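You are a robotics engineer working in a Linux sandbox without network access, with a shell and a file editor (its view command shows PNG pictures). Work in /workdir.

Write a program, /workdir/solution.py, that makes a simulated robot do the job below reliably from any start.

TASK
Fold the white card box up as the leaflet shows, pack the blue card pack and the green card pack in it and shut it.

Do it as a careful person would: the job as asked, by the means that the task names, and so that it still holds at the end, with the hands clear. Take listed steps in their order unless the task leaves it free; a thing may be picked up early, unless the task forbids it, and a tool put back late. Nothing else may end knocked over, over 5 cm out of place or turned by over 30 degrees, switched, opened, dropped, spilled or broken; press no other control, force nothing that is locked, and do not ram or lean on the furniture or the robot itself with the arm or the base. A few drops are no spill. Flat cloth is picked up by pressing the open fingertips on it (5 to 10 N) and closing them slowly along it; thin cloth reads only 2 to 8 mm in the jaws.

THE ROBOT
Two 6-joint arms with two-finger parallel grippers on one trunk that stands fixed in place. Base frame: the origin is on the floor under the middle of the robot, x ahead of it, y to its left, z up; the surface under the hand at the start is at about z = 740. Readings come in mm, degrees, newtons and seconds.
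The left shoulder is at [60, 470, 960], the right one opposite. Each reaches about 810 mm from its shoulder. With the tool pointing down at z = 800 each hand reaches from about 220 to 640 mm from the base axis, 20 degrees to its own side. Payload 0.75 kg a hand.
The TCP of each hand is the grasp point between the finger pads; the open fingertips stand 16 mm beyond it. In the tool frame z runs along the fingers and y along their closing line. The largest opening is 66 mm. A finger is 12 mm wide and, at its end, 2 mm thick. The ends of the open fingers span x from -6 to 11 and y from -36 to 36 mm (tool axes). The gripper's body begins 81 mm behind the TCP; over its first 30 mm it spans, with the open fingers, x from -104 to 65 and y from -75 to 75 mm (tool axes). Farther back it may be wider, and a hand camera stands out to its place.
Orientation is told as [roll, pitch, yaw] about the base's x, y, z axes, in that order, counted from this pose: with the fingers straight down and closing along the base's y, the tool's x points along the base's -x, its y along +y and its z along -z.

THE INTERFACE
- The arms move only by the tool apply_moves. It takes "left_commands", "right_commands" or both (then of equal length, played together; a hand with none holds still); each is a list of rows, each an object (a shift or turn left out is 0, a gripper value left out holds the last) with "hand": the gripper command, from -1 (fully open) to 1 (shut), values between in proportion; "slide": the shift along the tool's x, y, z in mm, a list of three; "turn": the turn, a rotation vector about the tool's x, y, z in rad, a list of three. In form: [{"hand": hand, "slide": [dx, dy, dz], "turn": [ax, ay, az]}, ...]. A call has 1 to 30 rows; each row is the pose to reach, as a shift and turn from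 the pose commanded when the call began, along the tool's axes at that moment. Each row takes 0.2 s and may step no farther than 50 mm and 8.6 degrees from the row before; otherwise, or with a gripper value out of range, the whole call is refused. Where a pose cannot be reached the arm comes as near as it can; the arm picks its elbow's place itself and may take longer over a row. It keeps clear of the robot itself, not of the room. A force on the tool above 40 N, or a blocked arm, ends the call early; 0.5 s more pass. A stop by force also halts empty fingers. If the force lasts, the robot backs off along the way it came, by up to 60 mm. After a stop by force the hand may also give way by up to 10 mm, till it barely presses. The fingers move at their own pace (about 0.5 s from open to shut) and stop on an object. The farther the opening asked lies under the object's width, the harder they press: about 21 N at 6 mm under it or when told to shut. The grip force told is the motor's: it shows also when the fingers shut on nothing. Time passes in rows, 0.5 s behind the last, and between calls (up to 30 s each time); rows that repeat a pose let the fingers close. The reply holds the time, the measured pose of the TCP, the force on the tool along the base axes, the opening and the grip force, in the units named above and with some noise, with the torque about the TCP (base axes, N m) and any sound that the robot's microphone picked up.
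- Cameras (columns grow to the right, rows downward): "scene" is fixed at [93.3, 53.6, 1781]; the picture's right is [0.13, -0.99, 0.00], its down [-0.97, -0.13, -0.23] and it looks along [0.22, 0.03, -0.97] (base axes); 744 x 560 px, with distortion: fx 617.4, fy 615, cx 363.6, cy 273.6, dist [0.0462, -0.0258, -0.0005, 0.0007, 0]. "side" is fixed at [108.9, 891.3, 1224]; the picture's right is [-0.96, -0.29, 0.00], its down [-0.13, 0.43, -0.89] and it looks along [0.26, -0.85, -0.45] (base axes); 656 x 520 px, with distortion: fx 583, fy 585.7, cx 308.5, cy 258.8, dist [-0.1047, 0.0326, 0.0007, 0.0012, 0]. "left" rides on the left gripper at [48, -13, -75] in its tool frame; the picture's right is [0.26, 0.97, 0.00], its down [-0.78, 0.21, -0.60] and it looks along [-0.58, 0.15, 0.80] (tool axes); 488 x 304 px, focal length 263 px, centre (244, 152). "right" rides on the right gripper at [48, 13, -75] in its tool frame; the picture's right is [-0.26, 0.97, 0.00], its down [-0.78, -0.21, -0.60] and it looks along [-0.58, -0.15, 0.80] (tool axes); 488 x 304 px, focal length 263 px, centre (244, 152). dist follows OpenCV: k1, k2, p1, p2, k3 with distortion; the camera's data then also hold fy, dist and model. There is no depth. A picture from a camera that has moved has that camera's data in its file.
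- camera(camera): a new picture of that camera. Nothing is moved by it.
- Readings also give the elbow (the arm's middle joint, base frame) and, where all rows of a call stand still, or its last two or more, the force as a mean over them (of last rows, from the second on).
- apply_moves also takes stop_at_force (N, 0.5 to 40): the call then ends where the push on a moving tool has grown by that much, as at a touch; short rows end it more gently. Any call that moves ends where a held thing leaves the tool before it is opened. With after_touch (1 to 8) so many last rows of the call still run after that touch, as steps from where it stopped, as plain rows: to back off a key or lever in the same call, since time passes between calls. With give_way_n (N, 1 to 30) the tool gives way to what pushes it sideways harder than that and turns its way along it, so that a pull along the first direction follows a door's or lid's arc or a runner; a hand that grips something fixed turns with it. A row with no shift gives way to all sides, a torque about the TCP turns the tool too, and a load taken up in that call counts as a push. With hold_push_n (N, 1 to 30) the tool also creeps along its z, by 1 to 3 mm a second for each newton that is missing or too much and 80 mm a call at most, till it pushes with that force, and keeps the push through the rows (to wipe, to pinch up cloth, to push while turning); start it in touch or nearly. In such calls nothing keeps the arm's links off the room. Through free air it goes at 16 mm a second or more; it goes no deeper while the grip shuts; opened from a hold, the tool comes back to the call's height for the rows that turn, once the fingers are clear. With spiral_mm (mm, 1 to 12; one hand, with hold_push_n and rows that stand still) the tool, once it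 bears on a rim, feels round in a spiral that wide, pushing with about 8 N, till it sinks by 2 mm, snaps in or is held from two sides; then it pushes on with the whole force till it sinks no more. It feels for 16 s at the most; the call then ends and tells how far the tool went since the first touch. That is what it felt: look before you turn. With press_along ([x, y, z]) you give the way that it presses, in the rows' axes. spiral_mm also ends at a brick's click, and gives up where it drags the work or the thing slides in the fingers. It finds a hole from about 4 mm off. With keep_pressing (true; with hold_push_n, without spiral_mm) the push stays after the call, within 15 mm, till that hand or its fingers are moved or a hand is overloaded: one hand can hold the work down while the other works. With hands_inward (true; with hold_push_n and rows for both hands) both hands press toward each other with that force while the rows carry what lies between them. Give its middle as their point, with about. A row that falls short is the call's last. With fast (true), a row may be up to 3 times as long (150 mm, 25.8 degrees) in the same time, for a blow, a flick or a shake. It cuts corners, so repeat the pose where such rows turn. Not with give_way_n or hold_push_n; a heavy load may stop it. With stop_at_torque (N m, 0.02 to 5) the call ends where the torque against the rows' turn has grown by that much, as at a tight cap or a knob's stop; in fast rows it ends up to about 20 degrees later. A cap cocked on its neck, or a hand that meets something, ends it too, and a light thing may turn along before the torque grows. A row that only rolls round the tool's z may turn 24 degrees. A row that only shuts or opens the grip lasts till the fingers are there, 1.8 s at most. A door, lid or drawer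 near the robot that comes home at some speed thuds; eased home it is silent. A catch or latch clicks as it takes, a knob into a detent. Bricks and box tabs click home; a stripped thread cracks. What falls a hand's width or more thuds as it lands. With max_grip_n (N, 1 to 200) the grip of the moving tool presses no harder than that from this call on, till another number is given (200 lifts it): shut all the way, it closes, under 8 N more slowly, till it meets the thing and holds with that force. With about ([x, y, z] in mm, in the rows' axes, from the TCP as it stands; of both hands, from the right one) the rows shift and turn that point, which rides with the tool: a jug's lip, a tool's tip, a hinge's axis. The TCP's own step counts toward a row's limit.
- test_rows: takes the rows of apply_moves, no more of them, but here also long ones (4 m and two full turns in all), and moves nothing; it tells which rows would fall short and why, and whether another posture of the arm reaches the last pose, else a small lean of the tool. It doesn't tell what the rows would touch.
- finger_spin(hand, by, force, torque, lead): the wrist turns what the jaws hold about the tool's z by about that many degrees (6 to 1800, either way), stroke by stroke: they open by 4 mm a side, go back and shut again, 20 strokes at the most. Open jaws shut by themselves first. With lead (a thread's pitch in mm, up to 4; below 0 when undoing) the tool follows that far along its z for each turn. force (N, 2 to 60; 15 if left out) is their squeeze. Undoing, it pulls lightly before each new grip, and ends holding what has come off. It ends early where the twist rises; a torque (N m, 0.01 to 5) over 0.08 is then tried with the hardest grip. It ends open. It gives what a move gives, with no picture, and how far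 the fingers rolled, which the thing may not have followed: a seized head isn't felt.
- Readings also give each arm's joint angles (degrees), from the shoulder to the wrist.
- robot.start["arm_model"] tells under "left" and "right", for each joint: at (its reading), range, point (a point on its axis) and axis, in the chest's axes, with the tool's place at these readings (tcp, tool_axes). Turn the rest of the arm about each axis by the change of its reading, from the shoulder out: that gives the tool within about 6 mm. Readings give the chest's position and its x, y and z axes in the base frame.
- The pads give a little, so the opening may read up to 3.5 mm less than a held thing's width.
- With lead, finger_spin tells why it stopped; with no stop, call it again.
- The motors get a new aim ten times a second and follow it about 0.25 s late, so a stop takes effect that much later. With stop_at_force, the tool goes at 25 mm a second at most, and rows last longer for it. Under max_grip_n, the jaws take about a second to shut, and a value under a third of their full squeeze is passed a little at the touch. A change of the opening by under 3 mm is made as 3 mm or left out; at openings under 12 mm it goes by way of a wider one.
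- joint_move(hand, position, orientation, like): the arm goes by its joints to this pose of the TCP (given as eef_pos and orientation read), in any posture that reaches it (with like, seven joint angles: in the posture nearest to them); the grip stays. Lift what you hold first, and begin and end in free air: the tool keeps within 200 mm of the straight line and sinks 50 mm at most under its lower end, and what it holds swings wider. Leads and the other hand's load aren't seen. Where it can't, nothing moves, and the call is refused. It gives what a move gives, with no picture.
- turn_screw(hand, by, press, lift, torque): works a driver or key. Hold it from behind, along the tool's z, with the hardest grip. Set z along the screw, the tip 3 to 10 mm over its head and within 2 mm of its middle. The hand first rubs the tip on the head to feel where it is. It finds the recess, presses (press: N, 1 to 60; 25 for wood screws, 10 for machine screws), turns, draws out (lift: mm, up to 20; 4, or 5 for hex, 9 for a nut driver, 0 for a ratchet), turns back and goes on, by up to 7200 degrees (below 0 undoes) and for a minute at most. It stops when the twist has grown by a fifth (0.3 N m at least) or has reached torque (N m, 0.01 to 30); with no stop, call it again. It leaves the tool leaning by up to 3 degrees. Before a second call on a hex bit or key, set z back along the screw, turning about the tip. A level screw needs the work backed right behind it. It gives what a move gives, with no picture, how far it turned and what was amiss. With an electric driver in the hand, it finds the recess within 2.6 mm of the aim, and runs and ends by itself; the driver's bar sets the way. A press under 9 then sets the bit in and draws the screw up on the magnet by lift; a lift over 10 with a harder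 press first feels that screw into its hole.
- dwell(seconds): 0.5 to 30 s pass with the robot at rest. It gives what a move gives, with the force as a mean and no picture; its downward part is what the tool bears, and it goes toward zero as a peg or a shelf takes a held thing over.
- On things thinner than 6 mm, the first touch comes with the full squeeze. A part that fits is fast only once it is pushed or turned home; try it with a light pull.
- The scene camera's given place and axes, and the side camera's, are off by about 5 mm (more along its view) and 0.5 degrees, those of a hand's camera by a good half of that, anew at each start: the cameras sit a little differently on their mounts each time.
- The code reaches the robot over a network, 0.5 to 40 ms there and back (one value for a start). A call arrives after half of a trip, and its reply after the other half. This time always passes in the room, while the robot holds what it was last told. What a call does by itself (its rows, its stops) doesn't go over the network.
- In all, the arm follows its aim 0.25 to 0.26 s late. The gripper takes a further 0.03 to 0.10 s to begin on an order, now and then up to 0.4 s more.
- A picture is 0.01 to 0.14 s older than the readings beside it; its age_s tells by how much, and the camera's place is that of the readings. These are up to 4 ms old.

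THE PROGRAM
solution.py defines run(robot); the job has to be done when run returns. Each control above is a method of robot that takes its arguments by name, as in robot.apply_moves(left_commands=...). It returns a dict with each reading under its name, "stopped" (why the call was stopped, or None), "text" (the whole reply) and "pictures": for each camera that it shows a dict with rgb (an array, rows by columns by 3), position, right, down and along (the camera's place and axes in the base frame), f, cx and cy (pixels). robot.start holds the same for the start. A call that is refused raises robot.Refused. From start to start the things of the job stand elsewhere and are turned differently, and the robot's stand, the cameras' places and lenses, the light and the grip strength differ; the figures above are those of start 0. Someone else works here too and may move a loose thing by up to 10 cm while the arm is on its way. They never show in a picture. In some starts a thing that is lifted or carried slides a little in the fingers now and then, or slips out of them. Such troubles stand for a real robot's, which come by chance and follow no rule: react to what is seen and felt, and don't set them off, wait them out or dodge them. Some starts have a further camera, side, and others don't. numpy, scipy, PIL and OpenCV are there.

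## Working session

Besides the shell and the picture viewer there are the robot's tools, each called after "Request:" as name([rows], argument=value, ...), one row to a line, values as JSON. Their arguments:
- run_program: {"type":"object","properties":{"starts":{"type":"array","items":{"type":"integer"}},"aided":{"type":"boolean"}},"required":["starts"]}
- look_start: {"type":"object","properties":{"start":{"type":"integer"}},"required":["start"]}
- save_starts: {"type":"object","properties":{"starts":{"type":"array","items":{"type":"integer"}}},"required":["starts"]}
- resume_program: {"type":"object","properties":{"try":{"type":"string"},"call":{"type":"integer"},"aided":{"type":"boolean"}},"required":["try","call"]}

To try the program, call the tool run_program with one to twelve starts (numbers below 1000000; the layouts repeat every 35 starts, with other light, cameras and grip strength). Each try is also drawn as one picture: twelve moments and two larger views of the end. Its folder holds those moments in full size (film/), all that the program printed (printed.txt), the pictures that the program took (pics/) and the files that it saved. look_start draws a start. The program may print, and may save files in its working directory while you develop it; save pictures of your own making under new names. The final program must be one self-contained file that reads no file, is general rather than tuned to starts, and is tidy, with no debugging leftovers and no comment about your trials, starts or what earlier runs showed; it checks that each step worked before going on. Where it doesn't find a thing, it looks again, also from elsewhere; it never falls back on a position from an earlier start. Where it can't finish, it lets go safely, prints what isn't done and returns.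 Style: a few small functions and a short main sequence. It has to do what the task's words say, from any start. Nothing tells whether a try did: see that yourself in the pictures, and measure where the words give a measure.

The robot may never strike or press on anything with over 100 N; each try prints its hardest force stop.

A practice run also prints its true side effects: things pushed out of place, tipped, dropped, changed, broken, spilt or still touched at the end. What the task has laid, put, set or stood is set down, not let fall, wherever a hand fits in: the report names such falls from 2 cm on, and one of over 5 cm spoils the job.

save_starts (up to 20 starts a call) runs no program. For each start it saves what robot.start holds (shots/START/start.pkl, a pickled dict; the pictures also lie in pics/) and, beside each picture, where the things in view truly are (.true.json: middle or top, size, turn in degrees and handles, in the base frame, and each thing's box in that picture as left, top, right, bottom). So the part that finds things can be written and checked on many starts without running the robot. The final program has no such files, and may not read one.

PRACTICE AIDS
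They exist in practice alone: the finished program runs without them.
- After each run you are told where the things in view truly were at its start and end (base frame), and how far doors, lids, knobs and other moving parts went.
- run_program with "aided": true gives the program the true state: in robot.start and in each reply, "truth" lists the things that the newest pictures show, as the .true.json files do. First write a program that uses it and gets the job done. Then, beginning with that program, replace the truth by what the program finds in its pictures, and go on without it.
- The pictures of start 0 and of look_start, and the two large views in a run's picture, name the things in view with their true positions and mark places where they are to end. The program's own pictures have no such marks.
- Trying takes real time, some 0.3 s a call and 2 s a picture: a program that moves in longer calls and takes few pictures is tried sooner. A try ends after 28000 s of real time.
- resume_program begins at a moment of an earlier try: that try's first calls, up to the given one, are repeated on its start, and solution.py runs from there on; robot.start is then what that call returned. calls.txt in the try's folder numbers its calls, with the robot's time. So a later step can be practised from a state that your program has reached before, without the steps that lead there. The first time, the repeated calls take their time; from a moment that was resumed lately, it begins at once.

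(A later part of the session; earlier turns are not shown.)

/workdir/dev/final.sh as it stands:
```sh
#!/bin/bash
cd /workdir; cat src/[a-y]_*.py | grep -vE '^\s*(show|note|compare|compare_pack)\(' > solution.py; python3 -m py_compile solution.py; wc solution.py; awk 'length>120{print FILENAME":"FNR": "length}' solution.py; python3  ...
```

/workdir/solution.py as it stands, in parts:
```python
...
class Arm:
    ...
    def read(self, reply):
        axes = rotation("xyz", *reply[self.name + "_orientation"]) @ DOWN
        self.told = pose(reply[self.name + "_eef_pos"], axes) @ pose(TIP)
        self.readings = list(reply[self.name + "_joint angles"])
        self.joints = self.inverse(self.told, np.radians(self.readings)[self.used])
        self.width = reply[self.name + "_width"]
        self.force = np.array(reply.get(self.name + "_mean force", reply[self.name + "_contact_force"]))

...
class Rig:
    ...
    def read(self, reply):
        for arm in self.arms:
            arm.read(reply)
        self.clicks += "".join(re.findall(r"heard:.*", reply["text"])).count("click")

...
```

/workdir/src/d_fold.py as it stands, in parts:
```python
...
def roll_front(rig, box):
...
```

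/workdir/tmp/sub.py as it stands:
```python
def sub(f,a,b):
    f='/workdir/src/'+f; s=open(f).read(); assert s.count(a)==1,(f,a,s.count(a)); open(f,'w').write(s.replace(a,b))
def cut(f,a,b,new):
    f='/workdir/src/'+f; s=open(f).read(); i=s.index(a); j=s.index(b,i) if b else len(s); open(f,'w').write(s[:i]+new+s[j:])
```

```bash
cd /workdir && sed -n 480,940p solution.py
```

```text
def match_fingers(view, reach):
    """Pair the open fingertips' outline with the edges near it: (tool points, pixels, normals)."""
    points, along = finger_marks()
    pixels, normals = view.across(apply(view.carrier, points), along @ view.carrier[:3, :3].T)
    shifts = np.arange(-reach, reach, 0.1)
    spots = pixels[:, None] + normals[:, None] * shifts[:, None]
    red = np.sqrt(view.rgb[..., 0] + 10)
    score = np.nan_to_num(sample(red, spots + normals[:, None]) - sample(red, spots - normals[:, None]))
    score *= sample(red, spots - 3 * normals[:, None]) < 0.65 * red.max()
    found = score.max(1) > 1
    return points[found], (pixels + normals * shifts[score.argmax(1), None])[found], normals[found]


def misfit(view, frame, match):
    points, pixels, normals = match
    return np.sum((view.project(apply(frame, points)) - pixels) * normals, axis=1)


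def fit_blank(views, place):
    """Refine the flat blank's place with the cameras taken as they are."""
    for reach in (10, 5, 3):
        matches = [match_blank(view, place, reach) for view in views]
        place = least_squares(
            lambda x: np.concatenate([misfit(v, on_table(*x), m) for v, m in zip(views, matches)] + [(x - place) / 50]),
            place, loss="cauchy", f_scale=reach / 4).x
    return place


def fit_rig(rig, views, place):
    """Fit joint zeros, camera mounts and the blank's place to views of the flat blank.

    Gives that place and the share of the marks that agree in the worst hand view.
    """
    spread = np.array([[0.03, 0.02, 0.02, 0.05, 0.05, 0.05]] * 2 + [
        [3, 3, 3, 0.005, 0.005, 0.005] if camera.arm else [6, 6, 10, 0.01, 0.01, 0.01]
        for camera in rig.cameras.values()])

    def install(x):
        rig.left.zero, rig.right.zero, *mounts = x[3:].reshape(-1, 6) * spread
        for camera, mount in zip(rig.cameras.values(), mounts):
            camera.mount = mount
        for view in views:
            view.place()
        return place + x[:3]

    def errors(x):
        frame = on_table(*install(x))
        parts = [misfit(view, frame, match) for view, match in zip(views, blank)]
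        parts += [misfit(view, view.carrier, match) for view, match in fingers]
        parts = np.concatenate(parts)
        return np.r_[np.sign(parts) * np.sqrt(np.log1p((parts * 6 / reach) ** 2)), x[:3] / 10, 2 * x[3:]]

    x = np.zeros(3 + spread.size)
    for reach in (45, 35, 25, 18, 12, 7, 4, 3):
        now = install(x)
        blank = [match_blank(view, now, reach if view.arm else min(reach, 10)) for view in views]
        fingers = [(view, match_fingers(view, min(reach, 22))) for view in views if view.arm]
        x = least_squares(errors, x, max_nfev=8).x
    frame = on_table(*install(x))
    agree = [np.sum(np.abs(misfit(v, frame, m)) < 1.5) / (len(m[0]) + 10) for v, m in zip(views, blank) if v.arm]
    for arm in rig.arms:
        arm.goal = arm.pose
    return install(x), min(agree)


FLAT_MARKS = flat_marks()


# ---------------------------------------------------------------- following the box

def cut_lines(name):
    """A panel's cut edges, or the floor's slots, as pairs of end points."""
    if name == "floor":
        return np.array([[(side * 31, -67), (side * 64, -67)] for side in (1, -1)])
    corners = np.array(PANELS[name][3])
    lines = np.stack([corners, np.roll(corners, -1, axis=0)], 1)
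    outward = (lines[:, 1] - lines[:, 0])[:, ::-1] * (1, -1)
    return lines[~on_blank(lines.mean(1) + outward / 200)]


SHAPES = {name: np.insert(np.r_[panel[3], cut_lines(name).reshape(-1, 2)], 2, CARD / 2, axis=1)
          for name, panel in PANELS.items()}
TRAY = {"front": 90.1, "rim": 93, "inner": 87, "far side": 90, "near side": 90,
        "far front ear": 90, "near front ear": 90}  # the angles that the locked front wall keeps


class Box:
    """Where the box stands (x, y, yaw) and how far each panel is folded, in degrees."""

    def __init__(self, place):
        self.state = dict(zip(("x", "y", "yaw"), place)) | dict.fromkeys(PANELS, 0.0)

    @property
    def place(self):
        return np.array([self.state[key] for key in ("x", "y", "yaw")])

    @property
    def frame(self):
        return on_table(*self.place)

    def local(self, place):
        return apply(np.linalg.inv(self.frame), (*place[:2], TABLE_Z))[:2]

    def height_under(self, place):
        """How high the floor or the open lid is at this place; 0 beside them."""
        x, y = self.local(place)
        return (CARD + max(0, y - 74) * np.sin(np.radians(self.state["back"]))) * (abs(x) < 86 and -74 < y < 270)


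def panel_shapes(state):
    """For each panel its corners, followed by the ends of its cut lines, in the base frame."""
    frames = {None: on_table(state["x"], state["y"], state["yaw"])}
    for name, (parent, point, axis, _) in PANELS.items():
        point, turn = np.array([*point, CARD / 2]), turned(np.multiply((*axis, 0), np.radians(state[name])))
        frames[name] = frames[parent] @ pose(point - turn @ point, turn)
    return {name: apply(frames[name], shape) for name, shape in SHAPES.items()}


class Evidence:
    """What one picture says, pixel by pixel, for the inside of the card, for its outside and for its cut edges."""

    def __init__(self, view):
        self.view, self.card = view, view.card_or_table(dimmest=0.3)
        slope = np.hypot(*np.gradient(np.log(view.channels()[2] + 0.1)))
        edge = np.maximum(self.card, 0) + 5 * np.tanh(10 * cv2.GaussianBlur(slope, (0, 0), 0.8)) - 2
        outside = np.maximum(self.card, -0.2)  # lit from the table, it may take on the table's colour
        self.gains = self.card, outside, edge

    def drawing(self, shapes):
        """The box as this camera would see it, its parts numbered like the gains, and the window that it fills."""
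        pixels = self.view.project(np.concatenate(list(shapes.values())))
        low = np.clip(pixels.min(0) - 12, 0, np.array(self.card.shape[::-1]) - 1).astype(int)
        window = np.s_[low[1]:max(int(pixels[:, 1].max()) + 12, 1), low[0]:max(int(pixels[:, 0].max()) + 12, 1)]
        pixels = dict(zip(shapes, np.split(np.int32(16 * (pixels - low)), np.cumsum([*map(len, shapes.values())]))))
        middles = {name: shape[:len(PANELS[name][3])].mean(0) for name, shape in shapes.items()}
        image = np.zeros(self.card[window].shape, np.uint8)
        for name in sorted(shapes, key=lambda name: (
                middles[name][2] > TABLE_Z + 22, -np.linalg.norm(middles[name] - self.view.frame[:3, 3]))):
            outline, cuts = np.split(pixels[name], [len(PANELS[name][3])])
            cv2.fillPoly(image, [outline], 2 if cv2.contourArea(outline, oriented=True) > 0 else 1, shift=4)
            cv2.polylines(image, list(cuts.reshape(-1, 2, 2)), False, 3, shift=4)
        return image, window

    def score(self, shapes):
        image, window = self.drawing(shapes)
        return sum(gain[window][image == part].sum() for part, gain in enumerate(self.gains, 1))


def backdrop(view, box):
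    """Where the view shows neither the table nor the box."""
    image, window = Evidence(view).drawing(panel_shapes(box.state))
    surface = view.card_or_table()
    other = surface >= 0
    other[window] &= cv2.dilate(np.uint8((image > 0) & (surface[window] > 0)), np.ones((9, 9))) == 0
    return other


def relocated(picture, state):
    """The state, slid to where its outline matches the picture best."""
    image, window = picture.drawing(panel_shapes(state))
    shape = np.float32(image > 0)
    region = np.pad(picture.card, 110)[window[0].start:, window[1].start:][:len(image) + 220, :image.shape[1] + 220]
    shift = cv2.minMaxLoc(cv2.matchTemplate(region, 2 * shape - cv2.dilate(shape, np.ones((15, 15))), cv2.TM_CCORR))[3]
    pixels = picture.view.project(np.eye(3, k=-1) + (state["x"], state["y"], TABLE_Z))
    x, y = np.linalg.solve((pixels[1:] - pixels[0]).T, np.subtract(shift, 110))
    return state | {"x": state["x"] + x, "y": state["y"] + y}


def refined(state, steps, merit):
    """Nudge the state by these steps for as long as that makes it better."""
    best = merit(state)
    for size in (2, 2, 1, 1, 0.5, 0.25):
        for key, step in [*steps.items(), *((key, -step) for key, step in steps.items())]:
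            while (score := merit(trial := state | {key: state[key] + size * step})) > best:
                state, best = trial, score
    return state


def fit_box(views, before, expected):
    """The state that explains the views best, for a box last seen as before and since folded toward expected."""
    evidence, hoped = [Evidence(view) for view in views], before | expected
    weights = [1] + [0.5] * len(views[1:])
    rigid = TRAY if before["front"] == TRAY["front"] else ()
    steps = {"x": 1, "y": 1, "yaw": 0.4} | {name: 2 for name in PANELS if hoped[name] and name not in rigid}

    def merit(state):
        if not all(-3 <= state[name] <= 96 for name in PANELS):
            return -np.inf
        shapes = panel_shapes(state)
        surprise = sum(np.log1p(((state[name] - hoped[name]) / 6) ** 2) for name in PANELS)
        return np.dot(weights, [picture.score(shapes) for picture in evidence]) - 12 * surprise

    def located(share):
        guess = {key: before[key] + share * (hoped[key] - before[key]) for key in before}
        yaws = guess["yaw"] + np.arange(-30, 31, 3)
        return max((relocated(evidence[0], guess | {"yaw": yaw}) for yaw in yaws), key=merit)

    def fitted(state):
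        for name in [name for name in expected if name in steps]:
            state = max([state] + [state | {name: angle} for angle in range(0, 97, 3)], key=merit)
        return refined(state, steps, merit)

    guesses = [refined(located(1), steps, merit)]
    if expected:
        guesses.append(fitted(max(map(located, (0, 0.5, 0.75, 1.25)), key=merit)))
    state = max(map(fitted, guesses), key=merit)
    area = np.dot(weights, [np.count_nonzero(picture.drawing(panel_shapes(state))[0]) for picture in evidence])
    return state if merit(state) > 0.4 * area else None


# ---------------------------------------------------------------- moving about

def shifted(goal, x=0.0, y=0.0, z=0.0):
    return pose((x, y, z)) @ goal


def lowered(goal, z, opening=OPEN):
    """The goal at that height at which the fingertips' lowest corner is z above the table."""
    return shifted(goal, z=TABLE_Z + z + 4.9 * abs(goal[2, 0]) + opening / 2 * abs(goal[2, 1]) - goal[2, 3])


def raised(goal, height):
    return shifted(goal, z=max(0, TABLE_Z + height - goal[2, 3]))


def facing(arm):
    """The heading from this arm's side toward the other."""
    return -90 if arm.name == "left" else 90


def lift_off(rig, *arms, height=85):
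    rig.move({arm: [arm.goal, raised(arm.goal, height)] for arm in arms}, 120, pushes={arm: (0, 0, 0) for arm in arms})


def travel(rig, goals, height=85, widths=None):
    """Go to the goals over the top of the box."""
    for arm in goals:
        arm.trim = np.zeros(6)
    paths = {arm: [raised(arm.goal, height), raised(goal, height), goal] for arm, goal in goals.items()}
    rig.move(paths, widths=widths)


def park(rig, *arms):
    goals = {rig.left: tool(380, 520, 930, -60), rig.right: tool(380, -470, 930, 60)}
    arms = arms or rig.arms
    for arm in arms:
        arm.trim = np.zeros(6)
    rig.move({arm: [arm.goal, raised(arm.goal, 90), goals[arm]] for arm in arms}, 180,
             pushes={arm: (0, 0, 0) for arm in arms})


# ---------------------------------------------------------------- looking

def overview(rig):
    """What the fixed cameras see with the hands out of the way."""
    if not rig.views:
        park(rig)
        rig.anchor()
        rig.views = [rig.look(name) for name in ("scene", "side") if name in rig.cameras]
    return rig.views


def hand_views(rig, postures, middle=0.0):
    """What each hand's camera sees from these postures, mirrored for the two hands about y = middle."""
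    views = []
    for arm, side in ((rig.left, -1), (rig.right, 1)):
        for x, y, z, heading, tilt, spin in postures:
            goal = tool(x, middle - side * y, TABLE_Z + z, side * heading, tilt, side * spin)
            rig.move({arm: goal}, 200, widths={arm: OPEN}, rest=3)
            views.append(rig.look(arm.name))
        park(rig, arm)
    return views


def search(rig, thing, find):
    """Find a thing with the fixed cameras or, failing that, with the hands' cameras from all along the table."""
    found = find(overview(rig))
    if found is None:
        close = hand_views(rig, [(330, 430, 220, 10, -10, 0), (330, 140, 260, 30, -10, 0)])
        found = find(overview(rig) + close)
    if found is None:
        raise Failed(f"{thing} is not to be seen")
    return found


def observe(rig, box, expected=None):
    box.state = search(rig, "the box", lambda views: fit_box(views, box.state, expected or {}))


def table_edge(rig):
    """The x of the table's near edge, or of the robot's body where that hides it."""
    view, xs = overview(rig)[0], np.arange(150, 330, 2.0)
    share = np.mean(view.from_above(view.card_or_table(), xs, np.arange(-450, 550, 5.0), TABLE_Z) < 0, axis=1)
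    return xs[np.argmax(share > 0.5 * np.median(share[-30:]))]


def find_box(rig):
    """Find the flat blank, look at it from many postures, and fit the arms and cameras to what is seen."""
    postures = [(340, 150, 110, 60, 20, 20), (360, 100, 90, 80, 5, -60), (340, 130, 130, 85, -15, 0),
                (350, 110, 80, 70, 25, 80), (330, 190, 70, 90, 35, 0), (340, 60, 120, 60, 10, 130)]
    for _ in range(3):
        place = search(rig, "the flat box", find_blank)
        views = hand_views(rig, postures, place[1] / 2) + overview(rig)
        if np.abs(search(rig, "the flat box", find_blank) - place).max() > 3:
            continue
        place, agreement = fit_rig(rig, views, place)
        if agreement > 0.5:
            box = Box(place)
            for camera in rig.cameras.values():
                camera.white = np.median([view.white for view in views if view.camera is camera], axis=0)
            for view in overview(rig):
                view.camera.backdrop = backdrop(view, box)
            return box
    raise Failed("the cameras do not agree on where the flat box lies")


# ---------------------------------------------------------------- folding

HOME = (358, -10, 0)
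SIDES = {1: "far", -1: "near"}


def aim(arm, frame, x, y, tilt):
    """A fingertip pose on the card, tilted toward the arm's side by at least this much and enough to reach."""
    while arm.stretch(frame @ tool(x, y, 0, facing(arm), tilt)) > REACH and tilt < 42:
        tilt += 2
    return lowered(frame @ tool(x, y, 0, facing(arm), tilt), CARD)


def press_down(rig, goals, force, opening=OPEN):
    """Set the fingertips on the card and bear down on it."""
    travel(rig, {arm: shifted(goal, z=12) for arm, goal in goals.items()}, widths={arm: opening for arm in goals})
    rig.move({arm: [goal, goal] for arm, goal in goals.items()}, 30,
             pushes={arm: [(0, 0, -2), (0, 0, -force)] for arm in goals})


def hold(rig, box, arm, x, y, tilt=30, opening=OPEN):
    press_down(rig, {arm: aim(arm, box.frame, x, y, tilt)}, 18, opening)


def drag(rig, paths, force, friction, opening=OPEN):
    """Bear down at the start of each path and draw what lies under the fingertips along it."""
    def push(path):
        way = (path[-1] - path[0])[:2, 3]
        way /= np.linalg.norm(way) + 2
        return np.r_[force * friction * way, 7 * min(way[0], 0) - force]  # joint friction lightens a hand that draws in

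    press_down(rig, {arm: path[0] for arm, path in paths.items()}, force, opening)
    rig.move(paths, 50, pushes={arm: push(path) for arm, path in paths.items()}, rest=2)


def bring_box(rig, box, place, shift):
    """Shift the box until it is seen to stand at this place."""
    for _ in range(5):
        if (np.abs(box.place - place) < (7, 18, 4)).all():
            return
        shift(rig, box, place)
        observe(rig, box)
    raise Failed("the box does not come to its place")


def slide(rig, box, place):
    """Slide the box over the table, with both hands bearing on it well clear of the robot's body."""
    def awkwardness(spot):
        return max(75, *(abs(apply(frame, (*spot, 0))[0] - 380) for frame in (box.frame, on_table(*place))))

    def hand(arm, y):
        on_ears = [(x, 110 * np.sign(y)) for x in (50, -50, 80, -80) if box.state["far side"] < 10]
        spot = apply(box.frame, (*min([(0, y), (25, y), (-25, y)] + on_ears, key=awkwardness), 0))
        return aim(arm, on_table(*spot[:2], 15 * np.sign(y)), 0, 0, 8)

    hands = {rig.left: hand(rig.left, 105), rig.right: hand(rig.right, -150)}
    moves = [on_table(*stop) @ np.linalg.inv(box.frame) for stop in np.linspace(box.place, place, 6)]
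    drag(rig, {arm: [move @ start for move in moves] for arm, start in hands.items()}, 14, 0.46)


class Crease:
    """A crease that lies on the table, with the hand that works on the panel beyond it."""

    def __init__(self, box, arm, x, y, outward, width, heading, tilt):
        self.arm, self.width = arm, width
        self.frame = box.frame @ pose((x, y, CARD / 2), rotation("z", outward))
        self.posture = pose(rotation=rotation("y", 7)) @ tool(0, 0, 0, heading - outward, tilt)

    def hand(self, radius, angle):
        """The pose that puts the lowest corner of the outer fingertip on this place round the crease."""
        goal = self.frame @ pose(rotation("y", -angle) @ (radius, 0, 0)) @ self.posture
        return shifted(goal @ pose((0, -np.sign(self.posture[0, 1]) * OPEN / 2, 0)), z=4.9 * abs(goal[2, 0]))

    def force(self, angle, inward, onward):
        """A push toward the crease and onward round it."""
        return self.frame[:3, :3] @ rotation("y", -angle) @ (-inward, 0, onward)


def pry_up(rig, crease, holder):
    """Raise a flat panel: thrust a fingertip against its edge, and carry the edge up by friction."""
    arm, weight = crease.arm, holder.push
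    beside, against = [lowered(crease.hand(crease.width + gap, 0), -1) for gap in (6.5, 0)]
    travel(rig, {arm: shifted(beside, z=14)}, widths={arm: OPEN})
    rig.settle(arm, within=3)
    rig.move({arm: [beside, against]}, 25, pushes={arm: [(0, 0, -2), crease.force(0, 5, -3.3)]})
    for angles in ([0], [7, 14, 21], [30, 41, 52]):
        lifts = np.interp(angles, (0, 7, 21, 60), (-3, 1.5, 4, 3))
        forces = np.array([crease.force(a, 14 * (1 - a / 250), lift) for a, lift in zip(angles, lifts)])
        rig.move({arm: [shifted(crease.hand(crease.width, a), z=-1.5) for a in angles]}, 15, rest=2,
                 pushes={arm: forces, holder: weight - forces * (0.8, 0.8, 0)})
    rig.wait(4)
    rig.move({arm: [arm.goal, shifted(arm.goal, z=25)]}, 60, pushes={arm: (0, 0, 0), holder: weight})


def fold_over(rig, crease, holder, top):
    """Push a raised panel over to this angle, and keep it there while the crease sets."""
    arm, weight, radius = crease.arm, holder.push, crease.width - 14
    travel(rig, {arm: crease.hand(crease.width + 4, 7)}, widths={arm: OPEN})
    for angles in ([35, 55, 75], np.linspace(95, top, 4)):
        forces = np.array([crease.force(a, 0, a / 27) for a in angles])
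        rig.move({arm: [crease.hand(radius - 8 * (a < 90), a) for a in angles]}, 30, rest=2,
                 pushes={arm: forces, holder: weight - forces * (0.8, 0.8, 0)})
    rig.wait(10)
    rig.move({arm: [crease.hand(radius, a) for a in np.linspace(top, 70, 4)]}, 50,
             pushes={arm: (0, 0, 0), holder: weight})
    lift_off(rig, arm)


def raise_side(rig, box, side):
    left, right = rig.arms

    def crease(y):
        return Crease(box, right, 86.4 * side, y, 90 - 90 * side, 58, 90, 28)

    ahead = np.clip(table_edge(rig) + 137, 354, 382)  # the prying finger needs the table under it
    bring_box(rig, box, (318, -10, 0) if side > 0 else (ahead, -10, 26), slide)
    hold(rig, box, left, -30 * side, -30, opening=40)
    pry_up(rig, crease(-60), left)
    lift_off(rig, left)
    hold(rig, box, left, -30 * side, 55, opening=40)
    fold_over(rig, crease(-45), left, 141)


def fold_ear(rig, box, side, end, start=0):
    """Sweep an ear round with a fingertip low down, where it does not bend the side wall."""
    arm = rig.left if end > 0 else rig.right
    flip = np.array([side, end, 1])

    def hand(angle, opening):
        radius = np.interp(angle, (30, 85, 110, 150), (46, 40, 39, 46))
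        height = np.interp(angle, (30, 85, 163), (13, 25, 12))
        spot = flip * ((86.4, 70.6, height) + rotation("z", angle) @ (2 + 4 * np.sin(np.radians(angle)), radius, 0))
        lean = rotation("y", -side * np.interp(angle, (85, 145), (0, 24)))
        return box.frame @ pose(spot, lean) @ tool(0, 0, 0, facing(arm), 26, finger=side * end * opening / 2)

    def sweep(*angles, effort=1 / 28):
        openings = np.interp(angles, (0, 30, 85, 110), (50, 30, 30, 0))
        pushes = [box.frame[:3, :3] @ (flip * (rotation("z", angle) @ (-effort * angle, 0, 0))) for angle in angles]
        rig.move({arm: list(map(hand, angles, openings))}, 45, widths={arm: openings}, pushes={arm: pushes})

    travel(rig, {arm: hand(start - 48, 63)}, widths={arm: 63})
    sweep(*[angle for angle in (0, 30, 60, 85) if angle >= start])
    if np.linalg.norm(arm.miss) > 13:
        raise Failed("the ear has caught on something")
    sweep(110, 135, 163 if side > 0 else 155)
```

```bash
cd /workdir && sed -n 940,1382p solution.py
```

```text
    sweep(110, 135, 163 if side > 0 else 155)
    sweep(130, 110, effort=1 / 70)
    rig.wait(7)
    rig.move({arm: hand(70, 14)}, widths={arm: 14}, pushes={arm: (0, 0, 0)})
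    lift_off(rig, arm)


def fold_ears(rig, box, end):
    bring_box(rig, box, HOME, slide)
    if end > 0:
        hold(rig, box, rig.right, 0, -55, 38)
    else:
        hold(rig, box, rig.left, 0, 57, 38, 0)
    for side, name in SIDES.items():
        if box.state[f"{name} {'back' if end > 0 else 'front'} ear"] < 75:
            fold_ear(rig, box, side, end)


def hold_rim(rig, box, force):
    press_down(rig, {rig.right: box.frame @ tool(0, -56, 61, 90, 55)}, force)


def square_ears(rig, box):
    """Fold the back ears in again, so that they leave room for the back wall."""
    hold_rim(rig, box, 23)
    for side in (1, -1):
        fold_ear(rig, box, side, 1, 60)


def take_side(rig, box, arm, side=1):
    """Pinch a side wall, which sets it upright. Gives the hand's pose in the box's frame."""
    grip = tool(86.4 * side, -facing(arm) / 9, 32, facing(arm), 25)
    travel(rig, {arm: box.frame @ grip}, widths={arm: 60})
    rig.move({}, widths={arm: 0}, rest=3)
    return grip


def let_go(rig, arm):
    rig.move({arm: [arm.goal] * 2}, widths={arm: [arm.opening, 56]}, pushes={arm: (0, 0, 0)}, rest=3, max_grip_n=200)


def get_under(rig, box, arm, x, edge, depth=14):
    """Lift the box by its far side and set it down with this edge on the arm's fingers. The other hand holds on."""
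    holder = rig.left if arm is rig.right else rig.right
    grip = take_side(rig, box, holder)
    before, under = [box.frame @ tool(x, edge + np.sign(edge) * gap, 9, facing(arm), 52) for gap in (20, -depth)]
    travel(rig, {arm: before}, widths={arm: 24})
    rig.move({holder: box.frame @ pose((-110, 0, 0), rotation("y", -14)) @ shifted(grip, x=110)}, 40, rest=2)
    rig.move({arm: under}, 50)
    rig.move({holder: [box.frame @ grip] * 2}, 40, pushes={holder: [(0, 0, 0), (0, 0, -16)]}, rest=2)


def raise_front(rig, box):
    """Push the front wall upright by its far end, and on until the crease along its top gives."""
    left, right = rig.arms

    def hand(front, rim):
        spot = rotation("x", -front) @ ((0, -58, 0) + rotation("x", -rim) @ (0, -42, -4))
        return box.frame @ tool(*spot + (55, -74.1, CARD / 2), 90, 58)

    if box.state["front"] < 10:
        bring_box(rig, box, HOME, slide)
    take_side(rig, box, left, -1)
    let_go(rig, left)
    get_under(rig, box, right, 55, -196)
    for way, push in (([(15, 0), (35, 0)], 1), ([(55, 5), (75, 10)], 3), ([(88, 15)], 5),
                      ([(90, 35)], 5), ([(90, 55)], 4)):
        rig.move({right: [hand(*stop) for stop in way]}, 40, rest=2,
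                 pushes={right: (0, push, 0), left: (0, -push, -16)})
    rig.wait(6)
    rig.move({right: [hand(90, 0), hand(50, 0)]}, pushes={right: (0, 0, 0), left: (0, 0, 0)})
    let_go(rig, left)


def hold_sides_up(rig, box):
    """Lay the left fingers across the back ears and draw them together: the sides stand upright and the box is held."""
    left = rig.left
    over, resting, drawn = [box.frame @ tool(0, 27, z, -90, 62) for z in (66, 50, 44)]
    travel(rig, {left: over}, widths={left: OPEN})
    rig.settle(left)
    rig.move({left: resting}, 20, pushes={left: (0, 0, -7)}, rest=2)
    rig.move({left: drawn}, 4, widths={left: 46}, rest=2)
    rig.move({left: shifted(drawn, z=4)}, widths={left: 52}, rest=2)
    rig.move({}, pushes={left: (0, 0, -14)}, rest=2)


def on_inner_wall(box, front, bend, radius, lean, opening):
    """The pose with the leading fingertip on the inner wall, for these angles of the front wall and the roll."""
    spot = rotation("x", -bend / 2) @ (0, -6.8, 0) + rotation("x", -bend) @ (0, -radius, 0)
    spot = rotation("x", -front) @ (spot - (0, 58, 0)) + (50, -74.1, CARD / 2)
    return box.frame @ pose(spot, rotation("x", lean)) @ tool(0, 0, 0, 0, finger=opening / 2)


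def behind_front(box, front, radius, lean):
    """The pose with the trailing fingertip on the outside of the front wall."""
    spot = rotation("x", -front) @ (0, -radius, -3) + (50, -74.1, CARD / 2)
    return box.frame @ pose(spot, rotation("x", lean)) @ tool(0, 0, 0, 0, finger=-31)


def roll_front(rig, box):
    left, right = rig.arms

    def astride(opening):
        return box.frame @ pose((50, -75.5 + opening / 2, 11), rotation("x", -5)) @ tool(0, 0, 0, 0)

    if box.state["rim"] + box.state["inner"] < 70:
        up = [on_inner_wall(box, front, bend, 48, lean, 62) for front, bend, lean in (
            (30, 20, 35), (50, 30, 32), (70, 40, 26), (84, 55, 18), (85, 75, 14), (85, 90, 10))]
    else:  # rolled before and sprung open again, the inner wall lies over the ears
        up = [behind_front(box, *stop) for stop in ((32, 66, 45), (48, 48, 45), (65, 48, 36), (85, 48, 25))]
    over = [(86, 110, 47, 6, 62), (87, 130, 46, 2, 56), (88, 150, 45, -2, 42)]
    hold_sides_up(rig, box)
    travel(rig, {right: up[0]}, 140, {right: 62})
    rig.move({right: up}, 30, rest=2)
    rig.move({right: [on_inner_wall(box, *stop) for stop in over]}, 30, {right: [stop[-1] for stop in over]}, rest=2)
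    for push in (4, 8, 12):
        if right.pose[2, 3] > TABLE_Z + 14:
            rig.move({right: astride(29)}, 15, widths={right: 29}, pushes={right: (0, 0, -push)}, rest=3)
    rig.wait(8)
    rig.move({right: astride(9.5)}, 6, widths={right: 0}, pushes={right: (0, 0, 0)}, rest=3)
    press_tabs(rig, box)


def press_tabs(rig, box):
    """While the right hand keeps the double wall shut, press on its top until the tabs click into their slots."""
    left, right = rig.arms
    rig.move({}, pushes={right: (0, 0, -6)}, max_grip_n=10)
    rig.move({left: [left.goal, shifted(left.goal, z=55)]}, pushes={left: (0, 0, 0)})
    over, on = [box.frame @ tool(-56, -80, z, -74, 56, 45) for z in (82, 65)]
    travel(rig, {left: over}, 100, {left: 0})
    for force, grip in ((14, 8), (22, 4), (28, 4)):  # the grip's friction keeps the inner wall from sinking
        if rig.clicks < 2:
            rig.move({left: on}, 25, pushes={left: (0, 0, -force)}, rest=4)
            rig.move({right: right.goal}, rest=12, max_grip_n=grip)
    park(rig, left)
    let_go(rig, right)
    hold_rim(rig, box, 27)
    rig.wait(8)


# ---------------------------------------------------------------- the lid

LID_PLACES = {1: (338, -190, 0), -1: (360, -190, -7)}  # where the box stands for work on the far and the near wing


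def carry(rig, box, place):
    """Take the tray by a side wall and draw it over the table."""
    grip = take_side(rig, box, rig.right)
    rig.move({rig.right: [on_table(*stop) @ grip for stop in np.linspace(box.place, place, 4)]}, 70, rest=2)
    rig.settle(rig.right, within=3)
    let_go(rig, rig.right)


def on_lid(box, arm, tilt, back, lid, radius, flap=None):
    """Fingertips on the outside of the lid, or else of its flap, for these angles of the creases."""
    spot = np.array([0, radius, -5])
    if flap is not None:
        spot = (0, 138, 0) + rotation("x", flap) @ (0, radius, -3)
    spot = rotation("x", back) @ ((0, 58, 0) + rotation("x", lid) @ spot)
    return box.frame @ tool(*(spot + (20, 74.1, CARD / 2)), facing(arm), tilt)


def raise_back(rig, box, edge):
    """Push the back wall upright, with the left fingers under the lid, which ends at edge."""
    left = rig.left
    for way in ((12, 30), (50, 70), (87,)):
        rig.move({left: [on_lid(box, left, 58, back, 10, edge - 150 - back / 12) for back in way]}, 70, rest=2)


def fold_back(rig, box):
    left, right = rig.arms
    bring_box(rig, box, HOME, carry)
    get_under(rig, box, left, 20, 319)
    raise_back(rig, box, 319)
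    rig.move({left: [box.frame @ tool(20, y, z, -90, 55) for y, z in ((220, 170), (350, 110))]}, 200)
    let_go(rig, right)


def lay_lid_open(rig, box):
    """Lay the lid back on the table, where its wings can be folded."""
    left, right = rig.arms
    take_side(rig, box, right)
    way = [box.frame @ tool(*rotation("x", back) @ (-30, 120, 6) + (0, 74, 0), -90, 15) for back in (60, 45, 25, 0)]
    travel(rig, {left: box.frame @ tool(-30, 170, 260, -90, 55)}, 260, {left: 24})
    rig.move({left: way}, 80)
    rig.move({}, pushes={left: (0, 0, -8)})
    rig.wait(12)
    let_go(rig, right)


def fold_wing(rig, box, side):
    left, right = rig.arms
    bring_box(rig, box, LID_PLACES[side], carry)
    crease = Crease(box, left, 82 * side, 230, 90 - 90 * side, 49, -90, 30)
    hold(rig, box, right, -35 * side, 200, 26, 30)
    pry_up(rig, crease, right)
    lift_off(rig, right)
    hold(rig, box, right, -35 * side, 158, 16, 30)
    fold_over(rig, crease, right, 147)
    lift_off(rig, right)


def fold_flap(rig, box):
    left, right = rig.arms
    bring_box(rig, box, LID_PLACES[-1], carry)
    get_under(rig, box, left, 20, 319)
    let_go(rig, right)
    hold(rig, box, right, 0, 205, 24, 40)
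    for way in ((30, 45), (60, 85), (115,)):
        rig.move({left: [on_lid(box, left, 58, 0, 0, 35, flap) for flap in way]}, 30, pushes={left: (0, -5, 0)})
    rig.wait(8)
    rig.move({left: on_lid(box, left, 55, 0, 0, 45, 35)}, pushes={left: (0, 0, 0)})


def astride_hinge(box, lid, tilt, opening):
    """The left hand with its upper finger on the lid and its lower one behind the back wall."""
    spot = rotation("x", 90 + lid) @ (0, 48, -CARD / 2) + (0, 74.1, 58 + CARD / 2)
    return box.frame @ tool(*spot, -90, tilt, 90, -opening / 2)


def block_front(rig, box):
    """Set the right fingers before the front wall, so that the box cannot slide away from the left hand."""
    before, against = [box.frame @ tool(0, y, 28, 90, 56) for y in (-100, -79)]
    travel(rig, {rig.right: before}, widths={rig.right: OPEN})
    rig.move({rig.right: against}, 40)


def swing_flat_lid(rig, box):
    """Raise the back by the lid, then crease the lid over the tray."""
    left, right = rig.arms
    if box.state["flap"] < 45:
        fold_flap(rig, box)
        observe(rig, box, {"flap": 68})
    bring_box(rig, box, HOME, carry)
    get_under(rig, box, left, 20, 319, 62)
    let_go(rig, right)
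    block_front(rig, box)
    raise_back(rig, box, 271)
    rig.move({left: astride_hinge(box, -3, 58, 20)}, 40, widths={left: 20})
    rig.move({left: [astride_hinge(box, *stop, 59) for stop in ((5, 56), (25, 50), (45, 45))]}, 25, widths={left: 59},
             pushes={left: (0, -3, -2), right: (0, 3, 0)}, rest=2)


def swing_creased_lid(rig, box):
    """Raise the back by itself: a push on a creased lid would jam its wings on the ears."""
    left, right = rig.arms
    way = [box.frame @ tool(*rotation("x", back) @ (0, 44, -3) + (0, 74.1, 0), -90, 50, 90)
           for back in (35, 55, 75, 90)]
    block_front(rig, box)
    travel(rig, {left: shifted(way[0], y=150)}, widths={left: 0})
    rig.move({left: way[0]}, 60)
    rig.move({left: way + [shifted(way[-1], z=20)]}, 25, pushes={left: (0, -2, 0), right: (0, 2, 0)}, rest=2)
    rig.move({left: astride_hinge(box, 50, 44, 59)}, 20, widths={left: 59}, rest=2)


def tuck_flap(rig, box):
    left, right = rig.arms
    rig.move({left: astride_hinge(box, 62, 41, 59)}, 25, pushes={left: (0, -3, -2)}, rest=2)
    rig.wait(6)
    round_flap = [box.frame @ tool(10, -120, z, 90, 52) for z in (45, 135)]
    rig.move({right: round_flap + [on_lid(box, right, 50, 90, 60, 32, 20)]}, 80, widths={right: 40},
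             pushes={right: (0, 0, 0), left: (0, 0, -2)})
    for lid, flap, radius, push, weight in ((61, 70, 34, 0, 2), (61, 90, 33, 2, 2), (61, 112, 31, 4, 2),
                                            (70, 107, 22, 4, 5), (78, 102, 18, 4, 5)):
        rig.move({right: on_lid(box, right, 52, 90, lid, radius, flap), left: astride_hinge(box, lid, 41, 59)}, 20,
                 pushes={right: (0, push, 0), left: (0, -push, -weight)}, rest=2)
        if right.miss[2] > 8:
            raise Failed("the flap has come down on the front wall")
    rig.move({right: [shifted(right.goal, y=-20, z=4), shifted(right.goal, y=-20, z=45)]}, 50,
             pushes={right: (0, 0, 0), left: (0, 0, -5)})


def shut_lid(rig, box):
    left, right = rig.arms
    angle = box.state["back"] + box.state["lid"]
    if angle < 140:
        (swing_flat_lid if angle < 45 else swing_creased_lid)(rig, box)
        tuck_flap(rig, box)
    rig.move({right: [on_lid(box, right, 45, 90, lid, 120) for lid in (64, 80, 89)]}, 30, rest=2)
    rig.move({}, pushes={right: (0, 0, -2), left: (0, 0, 0)}, rest=4)
    rig.move({left: left.goal @ pose((0, 6, -40))})
    rig.wait(10)


# ---------------------------------------------------------------- the packs

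SLOTS = {"blue": (31, 8), "green": (-31, 8)}  # where the packs go, in the box's frame
BUSY = [(150, 520, -275, 335), (345, 420, -355, 460), (-100, 235, -900, 900)]  # the box, low hands, the robot


def locate_pack(rig, colour):
    """The pack's place, and the arm that is nearer to it."""
    place = search(rig, f"the {colour} pack", lambda views: find_pack(views, colour))
    return place, rig.left if place[1] > 0 else rig.right


def lies_well(arm, x, y, margin):
    """Whether a pack here is out of the way of the folding and within easy reach."""
    return arm.stretch(tool(x, y, TABLE_Z, 0)) + margin < 600 and not any(
        x0 - margin < x < x1 + margin and y0 - margin < y < y1 + margin for x0, x1, y0, y1 in BUSY)


def free_spot(rig, arm, place):
    """The bare piece of table nearest to the pack where it would lie well, if there is one."""
    view, xs, ys = overview(rig)[0], np.arange(200, 640, 5.0), np.arange(-640, 700, 5.0)
    distance = np.hypot(xs[:, None] - place[0], ys - place[1])
    bare = np.float32((view.from_above(view.card_or_table(), xs, ys, TABLE_Z) < 0) | (distance < 65))
    spots = [(distance[i, j], xs[i], ys[j]) for i, j in np.argwhere(cv2.blur(bare, (21, 21), borderType=0) > 0.97)
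             if distance[i, j] < 350 and lies_well(arm, xs[i], ys[j], 65)]
    return min(spots)[1:] if spots else None


def slide_pack_aside(rig, box, colour):
    """If the pack lies badly, draw it over the table with the fingertips to where it lies well."""
    for _ in range(3):
        place, arm = locate_pack(rig, colour)
        if box.height_under(place) or lies_well(arm, *place[:2], 50) or not (spot := free_spot(rig, arm, place)):
            return
        start = shifted(aim(arm, on_table(0, 0, 0), max(place[0], 228), place[1], 0), z=PACK[2] - 4.5)
        drag(rig, {arm: [start, shifted(start, *(spot - place[:2]))]}, 8, 0.25, 20)
        observe(rig, box)


def take_pack(rig, box, colour):
    """Look at the pack from close by, then grip it by its long sides. Gives the arm that holds it."""
    place, arm = locate_pack(rig, colour)
    base = box.height_under(place)

    def hand(back, height):
        least = facing(arm) / 3 - 90
        return tool(*place[:2], TABLE_Z + height, least + (place[2] - least) % 180) @ pose((back, 0, 0))

    travel(rig, {arm: hand(20, 75 + base)}, 120, {arm: OPEN})
    rig.move({arm: arm.goal}, rest=2)
    closer = find_pack([rig.look(arm.name)], colour, base + PACK[2])
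    if closer is None or np.linalg.norm((closer - place)[:2]) > 20:
        raise Failed(f"the {colour} pack is no longer where it was")
    place = closer
    rig.move({arm: [hand(0, 70 + base), hand(0, 28 + base)]})
    rig.settle(arm, within=1.5)
    rig.move({arm: hand(0, 4 + base)}, 40, rest=2)
    if arm.miss[2] > 7:
        raise Failed("a finger has come down on something")
    rig.move({}, widths={arm: 0}, rest=4, max_grip_n=12)
    check_grip(arm)
    return arm


def check_grip(arm):
    if not PACK[1] - 4 < arm.width < PACK[1] + 2:
        raise Failed("the pack is not in the fingers")


def stow_pack(rig, box, colour):
    bring_box(rig, box, HOME, carry)
    slide_pack_aside(rig, box, colour)
    arm = take_pack(rig, box, colour)
    slot = box.frame @ tool(*SLOTS[colour], CARD + 4, facing(arm))
    travel(rig, {arm: shifted(slot, z=70)}, 120 if arm.goal[1, 3] > slot[1, 3] else 85)
    check_grip(arm)
    rig.move({arm: shifted(slot, z=14)}, 60)
    rig.move({arm: slot}, 25, pushes={arm: (0, 0, -3)}, rest=2)
    check_grip(arm)
    rig.move({}, widths={arm: 61}, pushes={arm: (0, 0, 0)}, rest=2, max_grip_n=200)
    lift_off(rig, arm, height=120)
    observe(rig, box)
    x, y = box.local(locate_pack(rig, colour)[0])
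    if abs(x) > 68 or abs(y) > 55:
        raise Failed(f"the {colour} pack does not lie in the box")


# ---------------------------------------------------------------- the job

def both(panel, least, likely):
    return {f"{side} {panel}": (least, likely) for side in SIDES.values()}


# What is done, how, and for the panels concerned the least and the likely angle that it leaves.
STEPS = [
    ("raise the far side", partial(raise_side, side=1), {"far side": (60, 82)}),
    ("raise the near side", partial(raise_side, side=-1), {"near side": (60, 82)}),
    ("fold the back ears in", partial(fold_ears, end=1), both("side", 50, 71) | both("back ear", 70, 88)),
    ("fold the front ears in", partial(fold_ears, end=-1), both("side", 50, 72) | both("front ear", 70, 88)),
    ("raise the front", raise_front, {"front": (30, 51), "rim": (0, 23)} | both("side", 50, 82)),
    ("roll the front in and lock it", roll_front, {name: (60, TRAY[name]) for name in TRAY} | {"front": (80, 90)}),
    ("square the back ears", square_ears, both("back ear", 80, 92)),
    ("raise the back", fold_back, {"back": (18, 32)}),
    ("lay the lid open", lay_lid_open, {"back": (-10, 3)}),
    ("fold the far wing in", partial(fold_wing, side=1), {"far wing": (70, 90)}),
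    ("fold the near wing in", partial(fold_wing, side=-1), {"near wing": (70, 90)}),
    ("fold the flap in", fold_flap, {"flap": (45, 68), "back": (-10, 8)}),
    ("pack the blue pack", partial(stow_pack, colour="blue"), {}),
    ("pack the green pack", partial(stow_pack, colour="green"), {}),
    ("shut the lid", shut_lid, {"back": (68, 90), "lid": (60, 92), "flap": (-180, 87)}),
]


def release(rig):
    """Set down a pack that is still in a hand, then open both hands and stop pressing."""
    for arm in rig.arms:
        if arm.opening == 0 and arm.width > 40:
            with suppress(Failed):
                rig.move({arm: lowered(arm.goal, 5)}, 25, stop_at_force=15)
    rig.move({}, widths={arm: max(arm.width + 6, 30) if arm.width < 60 else OPEN for arm in rig.arms},
             pushes={arm: (0, 0, 0) for arm in rig.arms}, rest=3, max_grip_n=200)
    lift_off(rig, *rig.arms, height=120)


def do_step(rig, box, action, angles):
    """Do one step and look whether it has worked; try again if it has not."""
    for _ in range(4):
        try:
            if not box.state["flap"]:
                for colour in SLOTS:
                    slide_pack_aside(rig, box, colour)
            action(rig, box)
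            trouble = None
        except Failed as reason:
            trouble = reason
            release(rig)
        observe(rig, box, {name: likely for name, (_, likely) in angles.items()})
        wrong = [name for name, (least, _) in angles.items() if box.state[name] < least]
        if not wrong and not (trouble and not angles):
            if "inner" in angles:
                box.state |= TRAY
                observe(rig, box)
            return
    raise Failed(trouble or "not folded far enough: " + ", ".join(wrong))


def run(robot):
    rig, left_to_do = Rig(robot), list(STEPS)
    try:
        box = find_box(rig)
        while left_to_do:
            do_step(rig, box, *left_to_do[0][1:])
            left_to_do.pop(0)
        print("The box is folded, packed and shut.")
    except (Failed, robot.Refused) as reason:
        print(f"Stopped ({reason}). Not done: " + "; ".join(step[0] for step in left_to_do))
        with suppress(Failed, robot.Refused):
            release(rig)
            park(rig)
```

```bash
cd /workdir && cat > tmp/unused.py <<'E'
import ast,re
src=open('solution.py').read(); t=ast.parse(src)
for f in ast.walk(t):
    if isinstance(f,ast.FunctionDef):
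        st={n.id for n in ast.walk(f) if isinstance(n,ast.Name) and isinstance(n.ctx,ast.Store)}
        ld={n.id for n in ast.walk(f) if isinstance(n,ast.Name) and isinstance(n.ctx,ast.Load)}
        args={a.arg for a in f.args.args}-{'self'}
        u=(st|args)-ld-{'_'}
        if u: print(f.name,u)
        if len(re.findall(r'\b'+f.name+r'\b',src))<2: print('unused fn',f.name)
for n in t.body:
    if isinstance(n,ast.Assign):
        for x in n.targets:
            if isinstance(x,ast.Name) and len(re.findall(r'\b'+x.id+r'\b',src))<2: print('unused',x.id)
E
python3 tmp/unused.py; cp solution.py old/final_v7.py; md5sum solution.py
```

```text
roll_front {'left'}
unused fn run
54466b6137d4d8ed7c05474226dbe47d  solution.py
```

```bash
cd /workdir && python3 - <<'E'
exec(open('tmp/sub.py').read())
sub('d_fold.py','''def roll_front(rig, box):
    left, right = rig.arms
''','''def roll_front(rig, box):
    right = rig.right
''')
E
sed -n '/^def roll_front/,/^def press_tabs/p' src/d_fold.py; dev/final.sh; python3 tmp/unused.py; cp solution.py old/final_v7.py; md5sum solution.py
```

```text
def roll_front(rig, box):
    right = rig.right

    def astride(opening):
        return box.frame @ pose((50, -75.5 + opening / 2, 11), rotation("x", -5)) @ tool(0, 0, 0, 0)

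    if box.state["rim"] + box.state["inner"] < 70:
        up = [on_inner_wall(box, front, bend, 48, lean, 62) for front, bend, lean in (
            (30, 20, 35), (50, 30, 32), (70, 40, 26), (84, 55, 18), (85, 75, 14), (85, 90, 10))]
    else:  # rolled before and sprung open again, the inner wall lies over the ears
        up = [behind_front(box, *stop) for stop in ((32, 66, 45), (48, 48, 45), (65, 48, 36), (85, 48, 25))]
    over = [(86, 110, 47, 6, 62), (87, 130, 46, 2, 56), (88, 150, 45, -2, 42)]
    hold_sides_up(rig, box)
    travel(rig, {right: up[0]}, 140, {right: 62})
    rig.move({right: up}, 30, rest=2)
    show(rig, 'roll', right, left, frame=box.frame)
    rig.move({right: [on_inner_wall(box, *stop) for stop in over]}, 30, {right: [stop[-1] for stop in over]}, rest=2)
    show(rig, 'roll', right, left, frame=box.frame)
    for push in (4, 8, 12):
        if right.pose[2, 3] > TABLE_Z + 14:
            rig.move({right: astride(29)}, 15, widths={right: 29}, pushes={right: (0, 0, -push)}, rest=3)
            show(rig, 'down', right, frame=box.frame)
    rig.wait(8)
    rig.move({right: astride(9.5)}, 6, widths={right: 0}, pushes={right: (0, 0, 0)}, rest=3)
    show(rig, 'pinch', right, frame=box.frame)
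    press_tabs(rig, box)


def press_tabs(rig, box):
 1382  8430 64589 solution.py
python3.13: No module named pyflakes
unused fn run
dbfb2ae0477ddbd34bd2ad46bc87933f  solution.py
```

```bash
cd /workdir && sed -i "s/show(rig, 'roll', right, left, frame=box.frame)/show(rig, 'roll', right, rig.left, frame=box.frame)/" src/d_fold.py && dev/final.sh >/dev/null; md5sum solution.py; python3 - <<'E'
import ast,builtins,symtable
src=open('/workdir/solution.py').read()
top=symtable.symtable(src,'s','exec')
g={s.get_name() for s in top.get_symbols() if s.is_assigned() or s.is_imported() or s.is_namespace()}|set(dir(builtins))
def walk(t):
    for s in t.get_symbols():
        if s.is_global() and s.is_referenced() and s.get_name() not in g: print('undefined',t.get_name(),s.get_name())
    for c in t.get_children(): walk(c)
walk(top); print('checked')
E
```

```text
dbfb2ae0477ddbd34bd2ad46bc87933f  solution.py
checked
```

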